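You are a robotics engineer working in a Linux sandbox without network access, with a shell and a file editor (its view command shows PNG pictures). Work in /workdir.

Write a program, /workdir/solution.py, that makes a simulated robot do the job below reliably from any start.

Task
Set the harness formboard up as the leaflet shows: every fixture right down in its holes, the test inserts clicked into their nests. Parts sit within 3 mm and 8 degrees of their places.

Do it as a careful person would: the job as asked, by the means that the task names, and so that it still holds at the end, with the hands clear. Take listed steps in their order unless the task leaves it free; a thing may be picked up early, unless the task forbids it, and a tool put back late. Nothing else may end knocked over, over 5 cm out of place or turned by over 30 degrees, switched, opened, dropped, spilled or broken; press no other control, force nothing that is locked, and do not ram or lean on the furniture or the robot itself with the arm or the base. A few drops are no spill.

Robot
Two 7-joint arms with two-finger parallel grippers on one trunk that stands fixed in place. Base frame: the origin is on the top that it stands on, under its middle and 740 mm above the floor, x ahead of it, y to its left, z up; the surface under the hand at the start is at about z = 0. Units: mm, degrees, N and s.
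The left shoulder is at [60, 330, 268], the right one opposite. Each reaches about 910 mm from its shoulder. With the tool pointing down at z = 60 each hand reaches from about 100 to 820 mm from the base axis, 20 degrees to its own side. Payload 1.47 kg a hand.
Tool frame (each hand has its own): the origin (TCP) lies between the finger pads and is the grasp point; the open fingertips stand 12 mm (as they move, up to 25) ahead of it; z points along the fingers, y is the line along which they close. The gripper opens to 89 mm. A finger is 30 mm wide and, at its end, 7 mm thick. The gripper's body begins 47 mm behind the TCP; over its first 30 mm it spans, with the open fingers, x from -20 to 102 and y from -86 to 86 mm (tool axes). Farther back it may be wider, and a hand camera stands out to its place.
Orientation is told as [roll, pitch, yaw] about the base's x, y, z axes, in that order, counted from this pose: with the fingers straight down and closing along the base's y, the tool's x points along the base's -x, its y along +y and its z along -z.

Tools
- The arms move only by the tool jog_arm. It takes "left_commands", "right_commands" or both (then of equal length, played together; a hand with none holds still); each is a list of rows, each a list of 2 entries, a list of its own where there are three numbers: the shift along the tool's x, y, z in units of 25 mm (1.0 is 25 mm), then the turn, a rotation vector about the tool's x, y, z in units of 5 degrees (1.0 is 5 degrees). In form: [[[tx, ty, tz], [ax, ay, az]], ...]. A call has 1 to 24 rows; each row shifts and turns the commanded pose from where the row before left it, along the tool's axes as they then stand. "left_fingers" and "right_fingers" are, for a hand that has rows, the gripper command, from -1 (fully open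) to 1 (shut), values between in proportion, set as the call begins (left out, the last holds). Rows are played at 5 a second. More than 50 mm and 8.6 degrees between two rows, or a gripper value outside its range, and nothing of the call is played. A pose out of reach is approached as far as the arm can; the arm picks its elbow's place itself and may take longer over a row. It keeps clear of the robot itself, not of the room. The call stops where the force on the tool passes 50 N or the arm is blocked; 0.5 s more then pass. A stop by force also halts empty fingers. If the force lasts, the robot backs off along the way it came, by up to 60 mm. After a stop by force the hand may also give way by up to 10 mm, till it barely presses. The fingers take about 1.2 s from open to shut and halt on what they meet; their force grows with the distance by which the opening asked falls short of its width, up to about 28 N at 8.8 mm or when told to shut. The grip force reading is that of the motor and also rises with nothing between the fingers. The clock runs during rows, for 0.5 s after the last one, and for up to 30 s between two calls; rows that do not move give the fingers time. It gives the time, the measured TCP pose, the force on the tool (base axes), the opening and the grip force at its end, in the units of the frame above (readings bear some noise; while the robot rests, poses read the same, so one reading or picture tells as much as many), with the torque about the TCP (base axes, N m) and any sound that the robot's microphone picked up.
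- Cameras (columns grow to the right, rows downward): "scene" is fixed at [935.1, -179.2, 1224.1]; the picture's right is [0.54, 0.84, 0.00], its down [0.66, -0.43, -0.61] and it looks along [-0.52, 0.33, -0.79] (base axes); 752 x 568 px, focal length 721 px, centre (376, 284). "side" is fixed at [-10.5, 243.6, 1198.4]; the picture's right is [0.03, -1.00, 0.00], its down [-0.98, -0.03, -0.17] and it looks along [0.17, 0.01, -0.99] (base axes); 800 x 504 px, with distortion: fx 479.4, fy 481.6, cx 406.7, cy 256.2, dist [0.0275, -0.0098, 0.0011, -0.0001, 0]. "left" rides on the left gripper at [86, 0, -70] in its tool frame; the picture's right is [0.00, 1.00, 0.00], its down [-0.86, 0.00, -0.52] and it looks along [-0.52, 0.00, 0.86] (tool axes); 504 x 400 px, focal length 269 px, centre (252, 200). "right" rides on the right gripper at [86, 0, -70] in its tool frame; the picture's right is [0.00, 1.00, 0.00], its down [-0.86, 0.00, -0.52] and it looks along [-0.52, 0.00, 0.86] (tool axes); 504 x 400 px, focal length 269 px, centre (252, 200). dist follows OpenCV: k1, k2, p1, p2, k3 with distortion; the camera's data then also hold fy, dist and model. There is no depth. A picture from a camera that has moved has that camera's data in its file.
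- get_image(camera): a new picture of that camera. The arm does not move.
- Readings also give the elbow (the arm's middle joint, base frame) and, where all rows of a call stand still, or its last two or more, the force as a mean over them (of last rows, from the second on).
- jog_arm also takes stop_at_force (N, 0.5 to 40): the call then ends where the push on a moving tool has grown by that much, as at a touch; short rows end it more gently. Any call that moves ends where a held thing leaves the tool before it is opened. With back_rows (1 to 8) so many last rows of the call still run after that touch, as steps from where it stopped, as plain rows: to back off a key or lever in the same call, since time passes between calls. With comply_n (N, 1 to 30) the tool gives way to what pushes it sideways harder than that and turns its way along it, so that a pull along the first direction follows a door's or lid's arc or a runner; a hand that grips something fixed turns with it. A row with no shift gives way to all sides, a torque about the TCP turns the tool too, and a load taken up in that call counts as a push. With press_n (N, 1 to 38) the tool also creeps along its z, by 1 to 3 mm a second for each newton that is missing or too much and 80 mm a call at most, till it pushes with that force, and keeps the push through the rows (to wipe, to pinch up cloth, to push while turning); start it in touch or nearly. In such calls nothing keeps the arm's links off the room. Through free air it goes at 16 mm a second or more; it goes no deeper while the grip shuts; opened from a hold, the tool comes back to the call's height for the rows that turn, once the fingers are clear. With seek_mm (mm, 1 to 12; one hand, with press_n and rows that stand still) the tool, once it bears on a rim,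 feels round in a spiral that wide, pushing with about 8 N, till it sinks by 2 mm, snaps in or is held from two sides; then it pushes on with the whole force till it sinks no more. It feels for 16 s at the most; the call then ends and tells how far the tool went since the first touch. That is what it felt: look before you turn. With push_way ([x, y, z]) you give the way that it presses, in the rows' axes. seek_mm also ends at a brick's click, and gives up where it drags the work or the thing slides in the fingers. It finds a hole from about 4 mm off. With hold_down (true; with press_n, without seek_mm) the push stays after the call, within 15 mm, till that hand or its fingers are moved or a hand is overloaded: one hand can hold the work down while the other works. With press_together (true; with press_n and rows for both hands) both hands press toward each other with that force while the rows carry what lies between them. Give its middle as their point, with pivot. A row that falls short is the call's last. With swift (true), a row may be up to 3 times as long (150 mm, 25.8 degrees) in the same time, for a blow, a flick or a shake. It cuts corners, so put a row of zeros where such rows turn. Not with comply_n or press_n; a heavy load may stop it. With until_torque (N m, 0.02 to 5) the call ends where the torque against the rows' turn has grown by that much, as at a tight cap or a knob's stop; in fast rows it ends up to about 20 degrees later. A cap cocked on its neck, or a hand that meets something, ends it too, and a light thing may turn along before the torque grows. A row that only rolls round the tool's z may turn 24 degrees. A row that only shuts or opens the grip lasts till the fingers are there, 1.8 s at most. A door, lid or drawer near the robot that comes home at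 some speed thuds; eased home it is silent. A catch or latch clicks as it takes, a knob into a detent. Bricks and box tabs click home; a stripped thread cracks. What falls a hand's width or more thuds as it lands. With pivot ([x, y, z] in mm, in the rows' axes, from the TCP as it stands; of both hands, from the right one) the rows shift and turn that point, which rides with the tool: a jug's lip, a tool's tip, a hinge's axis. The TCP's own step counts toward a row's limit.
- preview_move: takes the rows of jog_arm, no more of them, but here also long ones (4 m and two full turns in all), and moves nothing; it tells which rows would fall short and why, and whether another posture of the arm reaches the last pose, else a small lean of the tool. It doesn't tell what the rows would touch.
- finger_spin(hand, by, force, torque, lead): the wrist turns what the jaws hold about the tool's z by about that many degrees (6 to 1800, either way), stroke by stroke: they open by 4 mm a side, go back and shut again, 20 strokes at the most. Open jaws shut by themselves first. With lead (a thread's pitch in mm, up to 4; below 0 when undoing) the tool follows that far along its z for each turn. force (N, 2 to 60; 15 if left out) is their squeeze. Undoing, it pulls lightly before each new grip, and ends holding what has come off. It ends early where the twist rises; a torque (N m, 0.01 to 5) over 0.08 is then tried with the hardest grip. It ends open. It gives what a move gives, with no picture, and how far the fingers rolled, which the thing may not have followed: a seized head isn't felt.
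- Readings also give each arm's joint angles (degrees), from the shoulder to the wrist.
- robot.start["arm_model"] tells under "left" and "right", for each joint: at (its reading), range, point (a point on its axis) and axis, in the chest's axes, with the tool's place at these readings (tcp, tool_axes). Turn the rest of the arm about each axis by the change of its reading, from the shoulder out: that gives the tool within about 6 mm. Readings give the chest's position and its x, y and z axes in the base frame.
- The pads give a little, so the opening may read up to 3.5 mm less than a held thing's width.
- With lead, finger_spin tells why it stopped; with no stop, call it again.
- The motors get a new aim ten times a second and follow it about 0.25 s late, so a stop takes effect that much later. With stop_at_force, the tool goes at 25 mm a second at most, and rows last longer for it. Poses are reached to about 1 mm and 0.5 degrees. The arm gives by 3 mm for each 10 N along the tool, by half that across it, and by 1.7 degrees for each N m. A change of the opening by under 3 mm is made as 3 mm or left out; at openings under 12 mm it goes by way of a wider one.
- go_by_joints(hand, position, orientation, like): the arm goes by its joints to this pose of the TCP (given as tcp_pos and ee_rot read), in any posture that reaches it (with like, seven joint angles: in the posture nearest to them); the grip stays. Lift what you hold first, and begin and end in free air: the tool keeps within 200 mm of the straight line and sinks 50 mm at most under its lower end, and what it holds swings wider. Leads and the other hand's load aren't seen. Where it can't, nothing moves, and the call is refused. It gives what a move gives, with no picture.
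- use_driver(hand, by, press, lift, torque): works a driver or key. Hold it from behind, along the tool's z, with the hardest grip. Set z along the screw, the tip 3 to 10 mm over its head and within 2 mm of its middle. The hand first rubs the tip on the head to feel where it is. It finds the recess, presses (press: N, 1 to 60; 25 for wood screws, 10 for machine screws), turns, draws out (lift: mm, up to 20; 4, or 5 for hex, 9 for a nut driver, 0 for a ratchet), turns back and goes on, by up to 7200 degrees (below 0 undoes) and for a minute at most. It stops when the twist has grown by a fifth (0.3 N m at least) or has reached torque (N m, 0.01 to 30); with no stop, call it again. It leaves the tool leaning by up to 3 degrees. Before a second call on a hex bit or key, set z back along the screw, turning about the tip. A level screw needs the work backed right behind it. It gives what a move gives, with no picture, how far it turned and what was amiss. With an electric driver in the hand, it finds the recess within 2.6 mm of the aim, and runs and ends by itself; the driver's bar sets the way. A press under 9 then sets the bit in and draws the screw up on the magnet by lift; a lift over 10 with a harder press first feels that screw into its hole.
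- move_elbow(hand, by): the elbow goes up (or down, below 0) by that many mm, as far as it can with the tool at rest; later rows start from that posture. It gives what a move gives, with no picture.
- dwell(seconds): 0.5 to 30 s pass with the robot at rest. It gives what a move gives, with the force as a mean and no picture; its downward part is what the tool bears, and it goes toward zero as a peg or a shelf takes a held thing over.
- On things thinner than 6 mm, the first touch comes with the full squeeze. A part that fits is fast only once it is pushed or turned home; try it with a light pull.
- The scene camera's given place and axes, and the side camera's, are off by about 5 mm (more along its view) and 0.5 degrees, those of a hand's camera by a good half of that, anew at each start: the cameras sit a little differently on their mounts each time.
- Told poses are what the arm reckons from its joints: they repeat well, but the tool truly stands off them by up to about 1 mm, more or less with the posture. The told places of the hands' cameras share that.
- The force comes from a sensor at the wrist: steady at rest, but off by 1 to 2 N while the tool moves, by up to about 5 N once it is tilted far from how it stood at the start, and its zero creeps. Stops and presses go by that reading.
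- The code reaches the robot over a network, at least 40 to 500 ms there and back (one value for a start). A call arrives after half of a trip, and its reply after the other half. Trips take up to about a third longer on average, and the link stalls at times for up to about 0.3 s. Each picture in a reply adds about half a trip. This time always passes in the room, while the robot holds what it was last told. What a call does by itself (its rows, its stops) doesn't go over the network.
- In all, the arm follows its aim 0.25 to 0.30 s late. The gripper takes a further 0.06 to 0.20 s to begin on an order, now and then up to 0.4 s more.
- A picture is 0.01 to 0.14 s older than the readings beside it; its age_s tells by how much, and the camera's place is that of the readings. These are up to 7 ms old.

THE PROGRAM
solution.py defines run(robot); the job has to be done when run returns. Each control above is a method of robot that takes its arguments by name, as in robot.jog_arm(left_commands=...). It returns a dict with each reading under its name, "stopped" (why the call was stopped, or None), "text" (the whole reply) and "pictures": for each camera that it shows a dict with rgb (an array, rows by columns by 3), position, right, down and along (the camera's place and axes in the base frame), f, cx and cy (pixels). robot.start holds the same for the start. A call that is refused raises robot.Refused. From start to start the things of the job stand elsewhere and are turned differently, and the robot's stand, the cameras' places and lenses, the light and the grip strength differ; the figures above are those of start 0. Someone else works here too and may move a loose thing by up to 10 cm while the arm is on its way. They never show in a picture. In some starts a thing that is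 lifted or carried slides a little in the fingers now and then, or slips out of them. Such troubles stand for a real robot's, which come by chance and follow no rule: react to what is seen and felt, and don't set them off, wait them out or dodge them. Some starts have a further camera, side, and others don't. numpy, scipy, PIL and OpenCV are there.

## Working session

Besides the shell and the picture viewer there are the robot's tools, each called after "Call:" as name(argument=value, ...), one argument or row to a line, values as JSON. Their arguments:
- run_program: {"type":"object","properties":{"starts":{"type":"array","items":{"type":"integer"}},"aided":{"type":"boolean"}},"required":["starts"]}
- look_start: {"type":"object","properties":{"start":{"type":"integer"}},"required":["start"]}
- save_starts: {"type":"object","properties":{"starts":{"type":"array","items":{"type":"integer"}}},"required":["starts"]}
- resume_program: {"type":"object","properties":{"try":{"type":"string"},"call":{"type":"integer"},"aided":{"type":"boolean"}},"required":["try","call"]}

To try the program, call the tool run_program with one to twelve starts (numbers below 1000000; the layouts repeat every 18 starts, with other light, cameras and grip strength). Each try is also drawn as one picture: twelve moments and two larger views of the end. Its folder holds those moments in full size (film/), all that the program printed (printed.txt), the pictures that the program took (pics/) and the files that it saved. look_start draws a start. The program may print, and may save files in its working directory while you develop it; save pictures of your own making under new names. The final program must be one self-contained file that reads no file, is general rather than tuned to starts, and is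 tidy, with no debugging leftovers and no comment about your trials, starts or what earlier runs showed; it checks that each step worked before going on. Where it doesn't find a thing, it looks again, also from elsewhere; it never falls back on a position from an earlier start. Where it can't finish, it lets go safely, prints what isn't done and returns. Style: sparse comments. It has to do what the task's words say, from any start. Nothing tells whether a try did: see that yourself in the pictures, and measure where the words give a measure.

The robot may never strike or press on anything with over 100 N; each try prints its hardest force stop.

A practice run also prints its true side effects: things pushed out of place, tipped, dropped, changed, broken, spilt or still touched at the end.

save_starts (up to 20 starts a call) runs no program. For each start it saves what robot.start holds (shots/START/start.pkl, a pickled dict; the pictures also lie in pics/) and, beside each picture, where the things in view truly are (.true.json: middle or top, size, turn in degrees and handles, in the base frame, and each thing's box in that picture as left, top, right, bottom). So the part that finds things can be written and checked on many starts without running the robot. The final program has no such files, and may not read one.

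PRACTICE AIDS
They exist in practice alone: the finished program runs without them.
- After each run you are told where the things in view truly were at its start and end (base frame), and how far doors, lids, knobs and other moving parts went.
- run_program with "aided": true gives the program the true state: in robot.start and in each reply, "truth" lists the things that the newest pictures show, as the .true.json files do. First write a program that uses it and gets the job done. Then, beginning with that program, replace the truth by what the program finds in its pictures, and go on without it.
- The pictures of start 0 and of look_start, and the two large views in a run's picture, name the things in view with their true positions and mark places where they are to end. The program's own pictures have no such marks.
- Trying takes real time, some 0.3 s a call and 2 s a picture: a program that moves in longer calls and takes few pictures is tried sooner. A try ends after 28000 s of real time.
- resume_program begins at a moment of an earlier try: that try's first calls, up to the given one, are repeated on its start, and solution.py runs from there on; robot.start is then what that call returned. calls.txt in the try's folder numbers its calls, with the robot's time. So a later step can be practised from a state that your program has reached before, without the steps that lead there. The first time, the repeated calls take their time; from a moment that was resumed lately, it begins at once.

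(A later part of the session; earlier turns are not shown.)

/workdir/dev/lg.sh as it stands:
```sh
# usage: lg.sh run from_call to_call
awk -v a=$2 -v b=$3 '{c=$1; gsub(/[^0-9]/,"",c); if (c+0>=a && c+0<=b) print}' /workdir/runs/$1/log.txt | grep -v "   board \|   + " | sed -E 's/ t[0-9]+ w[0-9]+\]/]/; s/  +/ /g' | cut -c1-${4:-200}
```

```bash
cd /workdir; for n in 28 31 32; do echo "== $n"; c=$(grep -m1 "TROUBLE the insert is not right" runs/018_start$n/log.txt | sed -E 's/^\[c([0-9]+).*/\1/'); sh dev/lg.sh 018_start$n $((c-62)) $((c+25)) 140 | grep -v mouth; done
```

```text
== 28
[c292 p56] sits insert 1 [ 0.32 -0.38 -0.49] 1.95 0.72
[c295 p57] sits insert 2 [ 0.24 -0.26 -0.48] 2.09 0.69
[c304 p58] press 20 0.81 [1.22 1.17 0.41] [-2.9 -6. 18.6]
[c305 p58] * jog_arm stopped: None heard: snap
[c305 p58] press 30 0.81 [ 0.82 1.77 -0.29] [-8.1 -8. 30.5]
[c308 p58] plan insert [ 278.49 -728.12 11.57] [1. 0. 0.] slot 4 cost 3.2
[c314 p59] pick insert right 28 6.0 tilt 30 seen [1.48 0.7 0.54] 0.7 0.7 0.68 
[c319 p59] grasp True [ 0.25 -0.52 0.47] 28.1
[c326 p60] load 1 [-1.38 -0.38 10.06] [-0.07 22.91 -0.17] 0.71
[c334 p61] load 1 [0.9 0.02 0.22] [-0.26 0.35 0.14] 0.79
[c337 p61] lower [ 0.25 0.35 13.78] False height 2.38 rise 2.0 [0.5 0. 0.9]
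[c337 p61] in [0.22 0.2 2.44] 0.22
[c343 p62] sits insert 1 [ 0.13 -0.6 10.01] 4.92 0.57
[c347 p63] sits insert 2 [ 0.22 -1.18 3.56] 3.88 0.38
[c350 p64] sits insert 3 [ 0.16 -0.32 1.58] 1.78 0.28
[c350 p64] sits insert 3 [ 0.16 -0.32 1.58] 1.78 0.28
[c350 p64] TROUBLE the insert is not right down in its seat
[c350 p64] inspect insert [ 350.09 -457.35 55.07] -> [ 350.9 -456.14 54.15] 0.69 2
[c370 p70] inspect insert [ 328.83 -472.89 40.67] -> [ 338.53 -478.3 52.6 ] 0.31 3
[c374 p71] inspect insert [ 244.66 -436.91 39.4 ] -> [ 229.41 -436.86 56.53] 0.32 4
== 31
[c254 p48] lower [ 0.03 -0.28 13.58] True height 2.08 rise 2.0 [-0.7 -0.2 0.7]
[c254 p48] in [-0.29 -0.27 2.16] 0.28
[c260 p49] sits insert 1 [-0.24 0.1 -0.27] 2.49 0.79
[c263 p50] sits insert 2 [-0.27 -0.07 -0.19] 2.16 0.75
[c274 p51] * jog_arm stopped: None heard: snap
[c274 p51] press 20 1.39 [ 1.13 -1.01 0.09] [-5.8 1.1 19.7]
[c277 p51] plan insert [ 264.36 -673.61 11.06] [1. 0. 0.] slot 4 cost 3.2
[c281 p52] pick insert right 28 6.0 tilt 30 seen [ 0.06 -0.84 0.23] 0.5 0.79 0.63 
[c285 p52] grasp True [ 0.34 -0.93 0.6 ] 28.0
[c292 p53] load 1 [-4.5 0.21 14.05] [-0.07 23.03 0.16] 0.8
[c300 p54] load 1 [ 0.36 0.51 -0.85] [-0.17 -0.7 0.15] 0.7
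[c303 p54] lower [ 0.3 0.28 13.81] True height 1.51 rise 2.0 [-1.1 0.4 0.8]
[c303 p54] in [0.55 0.31 1.53] 0.21
[c309 p55] sits insert 1 [-0.04 -1.05 5.9 ] 5.5 0.54
[c312 p56] sits insert 2 [ 0.13 -0.59 0.84] 7.63 0.35
[c316 p57] sits insert 3 [ 0.04 -0.12 0.23] 4.21 0.28
[c316 p57] sits insert 3 [ 0.04 -0.12 0.23] 4.21 0.28
[c316 p57] TROUBLE the insert is not right down in its seat
[c316 p57] inspect insert [ 400.43 -406.79 53.67] -> [ 400.11 -405.46 55.19] 0.67 2
[c331 p62] inspect insert [ 258.41 -377.16 71.54] -> [ 258.97 -386.48 64.54] 0.45 3
[c337 p64] inspect insert [ 224.2 -422.93 23.31] -> [ 233.35 -428.57 30.71] 0.28 4
== 32
[c331 p62] sits insert 1 [ 0.23 0.12 -0.53] 3.4 0.69
[c334 p63] sits insert 2 [-0.52 0.32 0.65] 1.66 0.69
[c346 p64] press 20 1.97 [1.55 0.85 1.67] [-3.3 -7.3 20.1]
[c347 p64] * jog_arm stopped: None heard: snap
[c347 p64] press 30 1.97 [1.45 0.45 0.47] [ -7.4 -11.1 30.4]
[c350 p64] plan insert [ 233.96 -626.63 26.9 ] [ 1. -0. 0.] slot 4 cost 3.2
[c355 p65] pick insert right 28 6.0 tilt 30 seen [ 0.04 -0.44 0.09] 0.8 0.81 0.57 
[c360 p65] grasp True [ 0.24 0.26 -0.17] 27.9
[c367 p66] load 1 [-1.85 0.35 11.37] [ 0.56 23.99 -0.17] 0.74
[c375 p67] load 1 [ 0.32 -0.16 -0.31] [-0.29 -0.13 0.26] 0.67
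[c378 p67] lower [-0.31 0.04 13.64] True height 1.44 rise 2.0 [-0.3 -0.5 -0.5]
[c378 p67] in [-0.52 0.14 1.44] 0.28
[c384 p68] sits insert 1 [-0.13 -0.02 13.62] 3.45 0.55
[c388 p69] sits insert 2 [ 0.02 -0.63 0.82] 2.9 0.36
[c391 p70] sits insert 3 [-0.01 -0.53 0.7 ] 3.33 0.33
[c391 p70] sits insert 3 [-0.01 -0.53 0.7 ] 3.33 0.33
[c391 p70] TROUBLE the insert is not right down in its seat
[c391 p70] inspect insert [ 399.41 -408.37 52.81] -> [ 399.65 -406.81 53.09] 0.71 2
[c407 p75] inspect insert [ 397.98 -418.27 68.69] -> [ 400.2 -407.02 54.96] 0.77 2
[c413 p77] inspect insert [ 457.04 -104.21 36.48] -> [ 458.67 -116.24 33.29] 0.15 2
```

```bash
cd /workdir && ls && wc -l dev/src/*.py
```

```text
dev
pics
runs
shots
solution.py
start0
    84 dev/src/a_geom.py
   177 dev/src/b_models.py
   200 dev/src/c_vision.py
   116 dev/src/d_kin.py
    79 dev/src/e_find.py
   165 dev/src/f_parts.py
   297 dev/src/g_arm.py
   198 dev/src/h_cell.py
    56 dev/src/i_grips.py
   229 dev/src/j_plan.py
   430 dev/src/k_job.py
    10 dev/src/z_run.py
  2041 total
```

```bash
cd /workdir && cat dev/src/k_job.py
```

```text
# ---------------------------------------------------------------- the job

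PATIENCE = 5000.0


def held_prior(T, tool, slide, swing):
    """Between the pads a part can only slide and swing in their plane."""
    return T, tool[:3, :3], (slide, 0.6, slide, 0.8, swing, 0.8)


def nearest_likeness(shape, T, goal):
    """The pose that looks like the goal and is least turned from T."""
    if shape in (POST, SLEEVE):
        axis = goal[:3, 2] * (-1 if shape is SLEEVE and goal[:3, 2] @ T[:3, 2] < 0 else 1)
        return pose(goal[:3, 3], align(T[:3, 2], axis) @ T[:3, :3])
    return min(likenesses(shape, goal), key=lambda U: gap(T, U)[1])


def near_pose(shape, T, goal, distance, angle):
    return np.all(np.array(gap(T, nearest_likeness(shape, T, goal))) < (distance, angle))


class Job(Cell):
    """Takes the parts to their seats, one by one."""

    def __init__(self, robot):
        super().__init__(robot)
        self.lost, self.clicked = [], set()

    def seat(self, slot):
        _, place, turn = PLAN[slot]
        return self.board @ pose(place, rot(Z, turn))

    def open_slots(self, kind):
        """A kind's empty seats; an insert's needs its nest and a sleeve's its post."""
        filled = {part.slot for part in self.parts}
        under = {"insert": 3, "sleeve": 2}.get(kind)
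        return [slot for slot, (name, _, _) in enumerate(PLAN)
                if name == kind and slot not in filled and (not under or slot - under in filled)]

    def unclicked(self):
        return [part for part in self.parts if part.shape is INSERT and part.slot not in {None, *self.clicked}]

    def source_site(self, part, grips=None):
        return Site(self, part.shape, likenesses(part.shape, part.T), self.things(part), grips)

    def seat_site(self, part, slot, grips=None):
        poses = likenesses(part.shape, self.seat(slot))
        entry = ENTRY[part.shape]._replace(highest=ENTRY[part.shape].highest + 1.2 * bool(grips))
        return Site(self, part.shape, poses, self.things(part), grips, entry=entry, plays=PLAYS[1:])

    def onward_site(self, part):
        slots = [slot for slot, (name, _, _) in enumerate(PLAN) if name == part.kind]
        return self.seat_site(part, (self.open_slots(part.kind) + slots)[0])

    def advance(self, kind):
        """Makes the next move for a kind: a part to its seat, or else to a better place, or another out of the way."""
        if not self.loose(kind):
            self.survey([kind])
        slots, parts = self.open_slots(kind), self.loose(kind)
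        if not parts:
            raise Trouble(f"no loose {kind} was found")
        for part, slot in itertools.product(parts, slots):
            if near_pose(part.shape, part.T, self.seat(slot), 2.8, 6):
                return self.confirm(part, slot, [])
        sources, seats = [self.source_site(part) for part in parts], [self.seat_site(parts[0], slot) for slot in slots]
        costs = np.array([[min(estimate(source, seat), 12) - 4 * min(part.fit, SURE) for seat in seats]
                          for part, source in zip(parts, sources)])
        i, j = min(zip(*linear_sum_assignment(costs)), key=lambda pair: costs[pair])
        part, source, slot = parts[i], sources[i], slots[j]
        seat = self.seat_site(part, slot)
        cost, stances = choose(source, seat)
        note("plan", kind, part.place, part.T[2, :3], "slot", slot, "cost", round(cost, 1))
        if cost > 9 and seat.usable.any() and self.move_aside(part, seat, cost):
            return None
        if not stances:
            return self.make_room(part, slot, choose(seat)[1] is None)
        self.pick(part, stances[0])
        return self.put_in(stances[0].arm, slot)

    def move_aside(self, part, onward, limit=np.inf):
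        """Puts a part down where it can be taken better; tells whether there was such a move."""
        source = self.source_site(part)
        if choose(source)[1] is None:
            source = self.source_site(part, source.skewed_grips())
        if estimate(source) > limit - 3 or not source.usable.any():
            return False
        for poses in stations(self, part, source.grips, source.best, onward)[:8]:
            cost, stances = choose(source, Site(self, part.shape, poses, self.things(part), source.grips, source.usable, ON_TOP))
            if cost < limit:
                note("station", poses[0][:3, 3], poses[0][2, :3], cost)
                self.pick(part, stances[0])
                self.put_down(stances[0].arm, poses)
                return True
        return False

    def make_room(self, part, slot, at_seat):
        """Moves a loose part that stands in the way of another."""
        spot = self.seat(slot)[:3, 3] if at_seat else part.place
        near = [p for p in self.parts if p is not part and p.slot is None and np.linalg.norm(p.place - spot) < 130]
        for other in sorted(near, key=lambda p: np.linalg.norm(p.place - spot)):
            note("make room", other.kind, other.place)
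            if self.move_aside(other, self.onward_site(other)):
                return
        self.doubts.append((part.kind, part.place))
        self.lose(part)
        raise Trouble(f"no way was found to move the {part.kind}")

    def lose(self, part):
        self.parts.remove(part)
        self.lost.append(part)

    def pick(self, part, stance):
        arm, shape, opening = stance.arm, part.shape, stance.width + 2 * stance.play
        arm.open(opening)
        arm.approach(stance)
        view, things = arm.look(), self.things(part)
        view.slack = 0.3
        seen, fit = refine(shape, stance.part, [view], things, (stance.part, np.eye(3), (1.5, 1.5, 0.3, 0.5, 0.5, 2)))
        hidden = view.shows(apply(seen, shape.points), things).mean() < 0.4
        note("pick", part.kind, arm.hand, stance.width, stance.play, "tilt", round(angle_between(stance.tool[:3, 2], -Z)), "seen", seen[:3, 3] - stance.part[:3, 3], round(gap(seen, stance.part)[1], 1), fit, paint_share(part.kind, seen, [view], things), "hidden" * int(hidden))
        self.views = [view]
        if not hidden and (fit < 0.25 or gap(seen, stance.part)[0] > 3.5):
            self.lose(part)
            raise Trouble(f"the {part.kind} is no longer where it was")
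        seen = stance.part if hidden else seen
        tool = seen @ inv(stance.part) @ stance.tool
        up, self.views = upward(tool), []
        down = arm.jog(shifted(tool, up * 25), 5, stop_at_force=8) and arm.settle(shifted(tool, up * 12))
        down = down and (arm.jog(shifted(arm.aim, -up * 12), 3, stop_at_force=5) or gap(arm.T, tool)[0] < 2.5)
        if down:
            arm.open(0)
        note("  grasp", down, arm.T[:3, 3] - tool[:3, 3], arm.opening)
        if not down or not -3.5 < arm.opening - stance.width < 1.5:
            arm.open(opening)
            arm.setbacks.append((stance.tool, 2))
            self.doubts += [(part.kind, part.place)] * int(down)
            self.lose(part)
            raise Trouble(f"the {part.kind} was not gripped")
        G, closing = inv(arm.T) @ seen, stance.part[:3, :3].T @ stance.tool[:3, 1]
        G = pose(G[:3, 3] * [1, 0, 1], align(G[:3, :3] @ closing.round(), Y) @ G[:3, :3])
        arm.load, arm.width, height = (part, G), stance.width, arm.T[2, 3]
        for _ in range(2):
            arm.rise()
        if arm.T[2, 3] < height + 15 or not arm.holding:
            arm.setbacks.append((stance.tool, 2))
            raise Trouble(f"the {part.kind} did not come up")

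    def held_grip(self, arm):
        return Grips([inv(arm.load[1])], [arm.width], [0.0], [0])

    def carry_to(self, arm, site):
        """Brings the held part over a site; returns the stance there."""
        cost, stances = choose(site.only(arm))
        if cost > 14:
            raise Trouble(f"the {arm.load[0].kind} can't be put there as it is held")
        arm.approach(stances[0])
        if not arm.holding:
            raise Trouble(f"the {arm.load[0].kind} slipped out")
        return stances[0]

    def look_at_board(self, arm):
        """A picture, and the motion from the board as it is known to the board as that picture shows it."""
        view, known = arm.look(), arm.board
        view.slack = 0.01
        things = [(p.shape, arm.T @ arm.load[1] if arm.load and p is arm.load[0] else p.T) for p in self.parts]
        prior = (known, np.eye(3), (0.8, 0.8, 0.5, 0.05, 0.05, 0.15))
        local, fit = refine(BOARD, known, [view], things, prior, (4, 3, 2, 1.5, 1.5))
        note("  board", apply(local @ inv(known), arm.T[:3, 3]) - arm.T[:3, 3], fit)
        return view, (local if fit > 0.4 else known) @ inv(self.board)

    def fit_load(self, arm, views):
        """The held part's pose that fits the pictures best, for it may have slid or swung between the pads."""
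        part, G = arm.load
        tool, things, tips = arm.T, self.things(), pose(18 * Z)
        prior = held_prior(tool @ G, tool, *((0.5, 2), (2, 6))[len(views) - 1])
        T, fit = refine(part.shape, tool @ G, views, things, prior)
        poses = np.array([tool @ tips @ pose([x, 0, z], rot(Y, angle)) @ inv(tips) @ G
                          for x, z, angle in grid(range(-12, 13, 2), range(-12, 13, 2), range(-42, 43, 6))])
        for k in np.argsort(-search(part.shape, views, poses, np.zeros((1, 3)), 1.2, things)[:, 0])[:4]:
            U, other = refine(part.shape, poses[k], views, things, held_prior(poses[k], tool, 3, 8))
            if other > fit + 0.06:
                T, fit = U, other - 0.06
        note("  load", len(views), (inv(tool) @ T)[:3, 3] - G[:3, 3], rotvec((inv(tool) @ T)[:3, :3] @ G[:3, :3].T), fit)
        return T, fit

    def look_at_load(self, arm, view, doubtful=False):
        """Finds how the part sits in the hand. Where it seems to have moved, the other hand takes a look as well."""
        part, G = arm.load
        T, fit = self.fit_load(arm, [view])
        if doubtful or fit < 0.4 or not near_pose(part.shape, T, arm.T @ G, 1.3, 2.5):
            side = self.look_at((arm.T @ G)[:3, 3], 210, 55, [view], arms=[arm.other])
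            arm.other.park()
            self.views = []
            if side:
                side.T, side.slack = arm.board @ inv(arm.other.board) @ side.T, 0.7
                T, fit = self.fit_load(arm, [view, side])
        if fit < 0.22:
            raise Trouble(f"the {part.kind} can't be made out in the hand")
        arm.load = part, inv(arm.T) @ T

    def put_in(self, arm, slot):
        part, stance = arm.load[0], None
        shape, entry, doubtful = part.shape, ENTRY[part.shape], part.fit < SURE
        for _ in range(5):
            stance = stance or self.carry_to(arm, self.seat_site(part, slot, self.held_grip(arm)))
            goal, before = nearest_likeness(shape, stance.part, self.seat(slot)), arm.load[1]
            over = shifted(arm.board @ inv(self.board) @ goal, Z * (entry.meets + 10)) @ inv(before)
            if not arm.jog(over, 5, stop_at_force=6):
                raise Trouble(f"the {part.kind} met something over its seat")
            view, correction = self.look_at_board(arm)
            self.look_at_load(arm, view, doubtful)
            if not near_pose(shape, before, arm.load[1], 2.5, 5):
                arm.rise()
                stance, doubtful = None, False
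                continue
            self.heard, doubtful = [], True
            if self.lower_in(arm, nearest_likeness(shape, arm.T @ arm.load[1], correction @ goal)):
                self.let_go(arm, stance.play)
                self.clicked = self.clicked | {slot} if "snap" in self.heard else self.clicked - {slot}
                view, correction = self.look_at_board(arm)
                view.T = inv(correction) @ view.T
                return self.confirm(part, slot, [view])
            arm.jog(shifted(arm.aim, Z * (entry.meets + 8)), 4, stop_at_force=20)
            if not arm.holding:
                raise Trouble(f"the {part.kind} slipped out")
        arm.setbacks.append((arm.T, 3))
        raise Trouble(f"the {part.kind} did not go in")

    def lower_in(self, arm, goal):
        """Lowers the held part into its holes; tells whether it is seen to be in them."""
        part, G = arm.load
        tool, entry = goal @ inv(G), ENTRY[part.shape]
        rise = min(release_height(part.shape, goal, tool, arm.width, entry), entry.highest)
        arm.settle(shifted(tool, Z * (entry.meets + 2.5)))
        error = arm.T[:3, 3] - tool[:3, 3]
        arrived = arm.jog(shifted(arm.aim, Z * (rise - error[2])), 1.5, stop_at_force=3.5)
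        note("  lower", error, arrived, "height", arm.T[2, 3] - tool[2, 3], "rise", rise, arm.read("contact_force"))
        if not arrived and arm.holding and arm.T[2, 3] - tool[2, 3] > max(rise + 2, entry.meets - 4):
            arm.press(9, 2, seek_mm=4)
            note("  seek", arm.T[:3, 3] - tool[:3, 3])
            if arm.holding and (np.linalg.norm((arm.T - tool)[:2, 3]) > 1.8 or arm.T[2, 3] - tool[2, 3] > rise + 1.5):
                self.look_at_load(arm, self.look_at_board(arm)[0], True)
        if not arm.holding:
            raise Trouble(f"the {part.kind} slipped out")
        T = arm.T @ arm.load[1]
        height = T[2, 3] - goal[2, 3]
        note("  in", T[:3, 3] - goal[:3, 3], gap(T, nearest_likeness(part.shape, T, goal))[1])
        return height < entry.meets - 3 and near_pose(part.shape, T, shifted(goal, Z * height), 3, 7)

    def let_go(self, arm, play):
        part, G = arm.load
        part.T, arm.load, self.views = arm.T @ G, None, []
        arm.open(arm.width + 2 * play)
        self.call("dwell", seconds=0.5)
        arm.rise()

    def sits(self, part, slot, views, height, tilt):
        """Whether the pictures show the part in its seat, within that height and tilt."""
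        # An insert stands proud until it has clicked, and the black sleeve looks nearer than it is.
        proud = {INSERT: slot not in self.clicked, SLEEVE: 1.2}.get(part.shape, 0)
        goal, things = shifted(self.seat(slot), Z * proud), self.things(part)
        fits = [refine(part.shape, T, views, things, (T, np.eye(3), (0.4, 0.4, 3, 2, 2, 1)))
                for T in (shifted(goal, Z * rise) for rise in (0, 4, 8, 12))]
        T, fit = max(fits, key=lambda found: found[1] - 0.01 * abs(found[0][2, 3] - goal[2, 3]))
        note("  sits", part.kind, len(views), T[:3, 3] - goal[:3, 3], angle_between(T[:3, 2], Z), fit)
        if part.shape is INSERT and (openness(goal, Z, views, things) or 1) < OPEN_END - 0.03:
            return False
        return fit > 0.3 and abs(T[2, 3] - goal[2, 3]) < height and angle_between(T[:3, 2], Z) < tilt

    def confirm(self, part, slot, views):
        """Takes the part as seated once pictures show it right down; one picture will do only if it leaves no doubt."""
        part.slot, place = None, self.seat(slot)[:3, 3]
        for _ in range(4):
            limits = (2.3, 5) if len(views) > 1 else (1.5, 3.5 * (part.shape is not INSERT))
            if views and self.sits(part, slot, views, *limits):
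                part.T, part.slot = self.seat(slot), slot
                return
            if len(views) < 3:
                views = views + list(filter(None, [self.look_at(place, 200, 38, views, part)]))
        self.lose(part)
        raise Trouble(f"the {part.kind} is not right down in its seat")

    def click(self, part):
        """Presses an insert home with the shut fingertips across its rim."""
        tools = np.array([pose(apply(part.T, Z * 15), part.T[:3, :3] @ rot(Z, half + yaw) @ DOWN @ rot(X, lean))
                          @ pose([0, -7 * np.sign(lean), -tip_reach(0)])
                          for half, yaw, lean in grid((0, 180), (0, -20, 20), (0, -12, 12, -24, 24, -36, 36))])
        bias, things = (1 + tools[:, 2, 2]) * 15 + np.abs(tools[:, :3, 0] @ part.T[:3, 1]), self.things(part)
        options = [(cost + arm.parked, tool, arm) for arm in self.arms
                   for cost, tool in zip(reach_costs(arm, tools, things) + setback_costs(arm, tools) + bias, tools)]
        for cost, tool, arm in sorted(options, key=lambda option: option[0]):
            way = np.isfinite(cost) and way_down(arm, tool, 0, 0, things)
            if way:
                break
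        else:
            raise Trouble("the insert can't be reached to press it")
        arm.open(0)
        arm.approach(Stance(arm, part.T, tool, 0, 0, *way))
        arm.setbacks.append((tool, 1))
        view, correction = self.look_at_board(arm)
        tool, self.heard = correction @ tool, []
        if arm.jog(shifted(tool, Z * 15), 5, stop_at_force=5) and arm.settle(shifted(tool, Z * 6)):
            arm.jog(shifted(arm.aim, -Z * 10), 1, stop_at_force=3)
        touch = arm.T[2, 3] - tool[2, 3]
        for force in (20, 30, 38):
            if abs(touch) < 3.5 and "snap" not in self.heard:
                arm.press(force, 8)
                note("  press", force, touch, arm.T[:3, 3] - tool[:3, 3], arm.read("contact_force"))
        arm.rise()
        self.views = []
        if "snap" not in self.heard:
            self.confirm(part, part.slot, [])
            raise Trouble("the insert did not click")
        self.clicked.add(part.slot)

    def put_down(self, arm, poses):
        part = arm.load[0]
        stance = self.carry_to(arm, Site(self, part.shape, poses, self.things(part), self.held_grip(arm), entry=ON_TOP))
        arm.jog(shifted(stance.tool, Z * 20), 5, stop_at_force=5)
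        self.look_at_load(arm, self.look_at_board(arm)[0], part.fit < SURE)
        tool = stance.part @ inv(arm.load[1])
        if gap(tool, stance.tool)[1] > 8:
            raise Trouble(f"the {part.kind} has swung in the hand")
        arm.jog(shifted(tool, Z * 5), 3, stop_at_force=5)
        arm.jog(shifted(tool, -Z * 1.5), 0.7, stop_at_force=2)
        note("  down", arm.T[:3, 3] - tool[:3, 3], arm.read("contact_force"))
        self.let_go(arm, stance.play)
        self.lose(part)

    def set_aside(self, arm):
        """Gets rid of a held part: at a free place if it can, else straight down where it is."""
        part, fetch = arm.load[0], np.full((2, 2, 1), np.inf)
        fetch[self.arms.index(arm), 0] = 0
        onward = self.onward_site(part)
        for attempt in range(4):
            if not arm.holding:
                return
            part.T = arm.T @ arm.load[1]
            options = stations(self, part, self.held_grip(arm), fetch, onward)
            try:
                if options:
                    return self.put_down(arm, options[min(attempt, len(options) - 1)])
            except Trouble as trouble:
                print("Trouble:", trouble)
                arm.rise()
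        if arm.holding:
            arm.jog(shifted(arm.aim, -Z * arm.aim[2, 3]), 4, stop_at_force=3)
            self.let_go(arm, PLAYS[0])
            self.lose(part)

    def free_hands(self):
        for arm in self.arms:
            arm.rise()
            if arm.holding:
                self.set_aside(arm)
            if arm.load:
                part, G = arm.load
                part.T, arm.load = arm.T @ G, None
                self.lose(part)
                self.call("dwell", seconds=2)

    def find_lost(self):
        """Looks for strayed parts, first where they were last known to be."""
        while self.lost:
            part = self.lost.pop()
            found = self.inspect(part.kind, part.place, 22) if part.place[2] < 70 else None
            if found and found.fit > SURE and not any(map(found.overlaps, self.parts)):
                self.parts.append(found)
            else:
                self.survey([part.kind], part.place)

    def prepare(self):
        self.find_furniture()
        for arm in self.arms[::-1]:
            self.calibrate(arm)
        self.board = pose(blend(*(arm.board for arm in self.arms), 0.5)[:3, 3] * [1, 1, 0],
                          rot(Z, np.mean([rotvec(arm.board[:3, :3])[2] for arm in self.arms])))
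        self.racks = [self.board @ pose([0, y, 0]) for y in (-365, 365)]
        self.survey(SHAPES)

    def fill(self, kind):
        """Works on one kind until its seats are filled, or until too much has gone wrong."""
        end = min(self.readings["t"] + PATIENCE / 4, PATIENCE)
        for _ in range(8 + 6 * len(self.open_slots(kind))):
            if self.readings["t"] > end:
                return
            try:
                self.free_hands()
                self.find_lost()
                if kind == "insert" and self.unclicked():
                    self.click(self.unclicked()[0])
                elif self.open_slots(kind):
                    self.advance(kind)
                else:
                    return
            except (Trouble, ValueError) as trouble:
                print("Trouble:", trouble)

    def check(self):
        """Looks at every seated part once more; tells whether all of them still sit."""
        self.views, seated = [], [part for part in self.parts if part.slot is not None]
        for y in (-170, -60, 60, 170):
            self.look_at(apply(self.board, [0, y, BOARD_TOP]), 250, 30, self.views[-1:])
        for part in seated:
            try:
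                self.confirm(part, part.slot, self.showing(part.place, 320, part)[:2])
            except Trouble as trouble:
                print("Trouble:", trouble)
        return not self.lost

    def undone(self):
        done = {part.slot for part in self.parts if part not in self.unclicked()}
        return [name for slot, (name, _, _) in enumerate(PLAN) if slot not in done]

    def do(self):
        self.prepare()
        for _ in range(3):
            for kind in SHAPES:
                self.fill(kind)
            self.free_hands()
            if self.readings["t"] > PATIENCE or self.check() and not self.undone():
                return

    def withdraw(self):
        self.free_hands()
        for arm in self.arms:
            arm.park()
```

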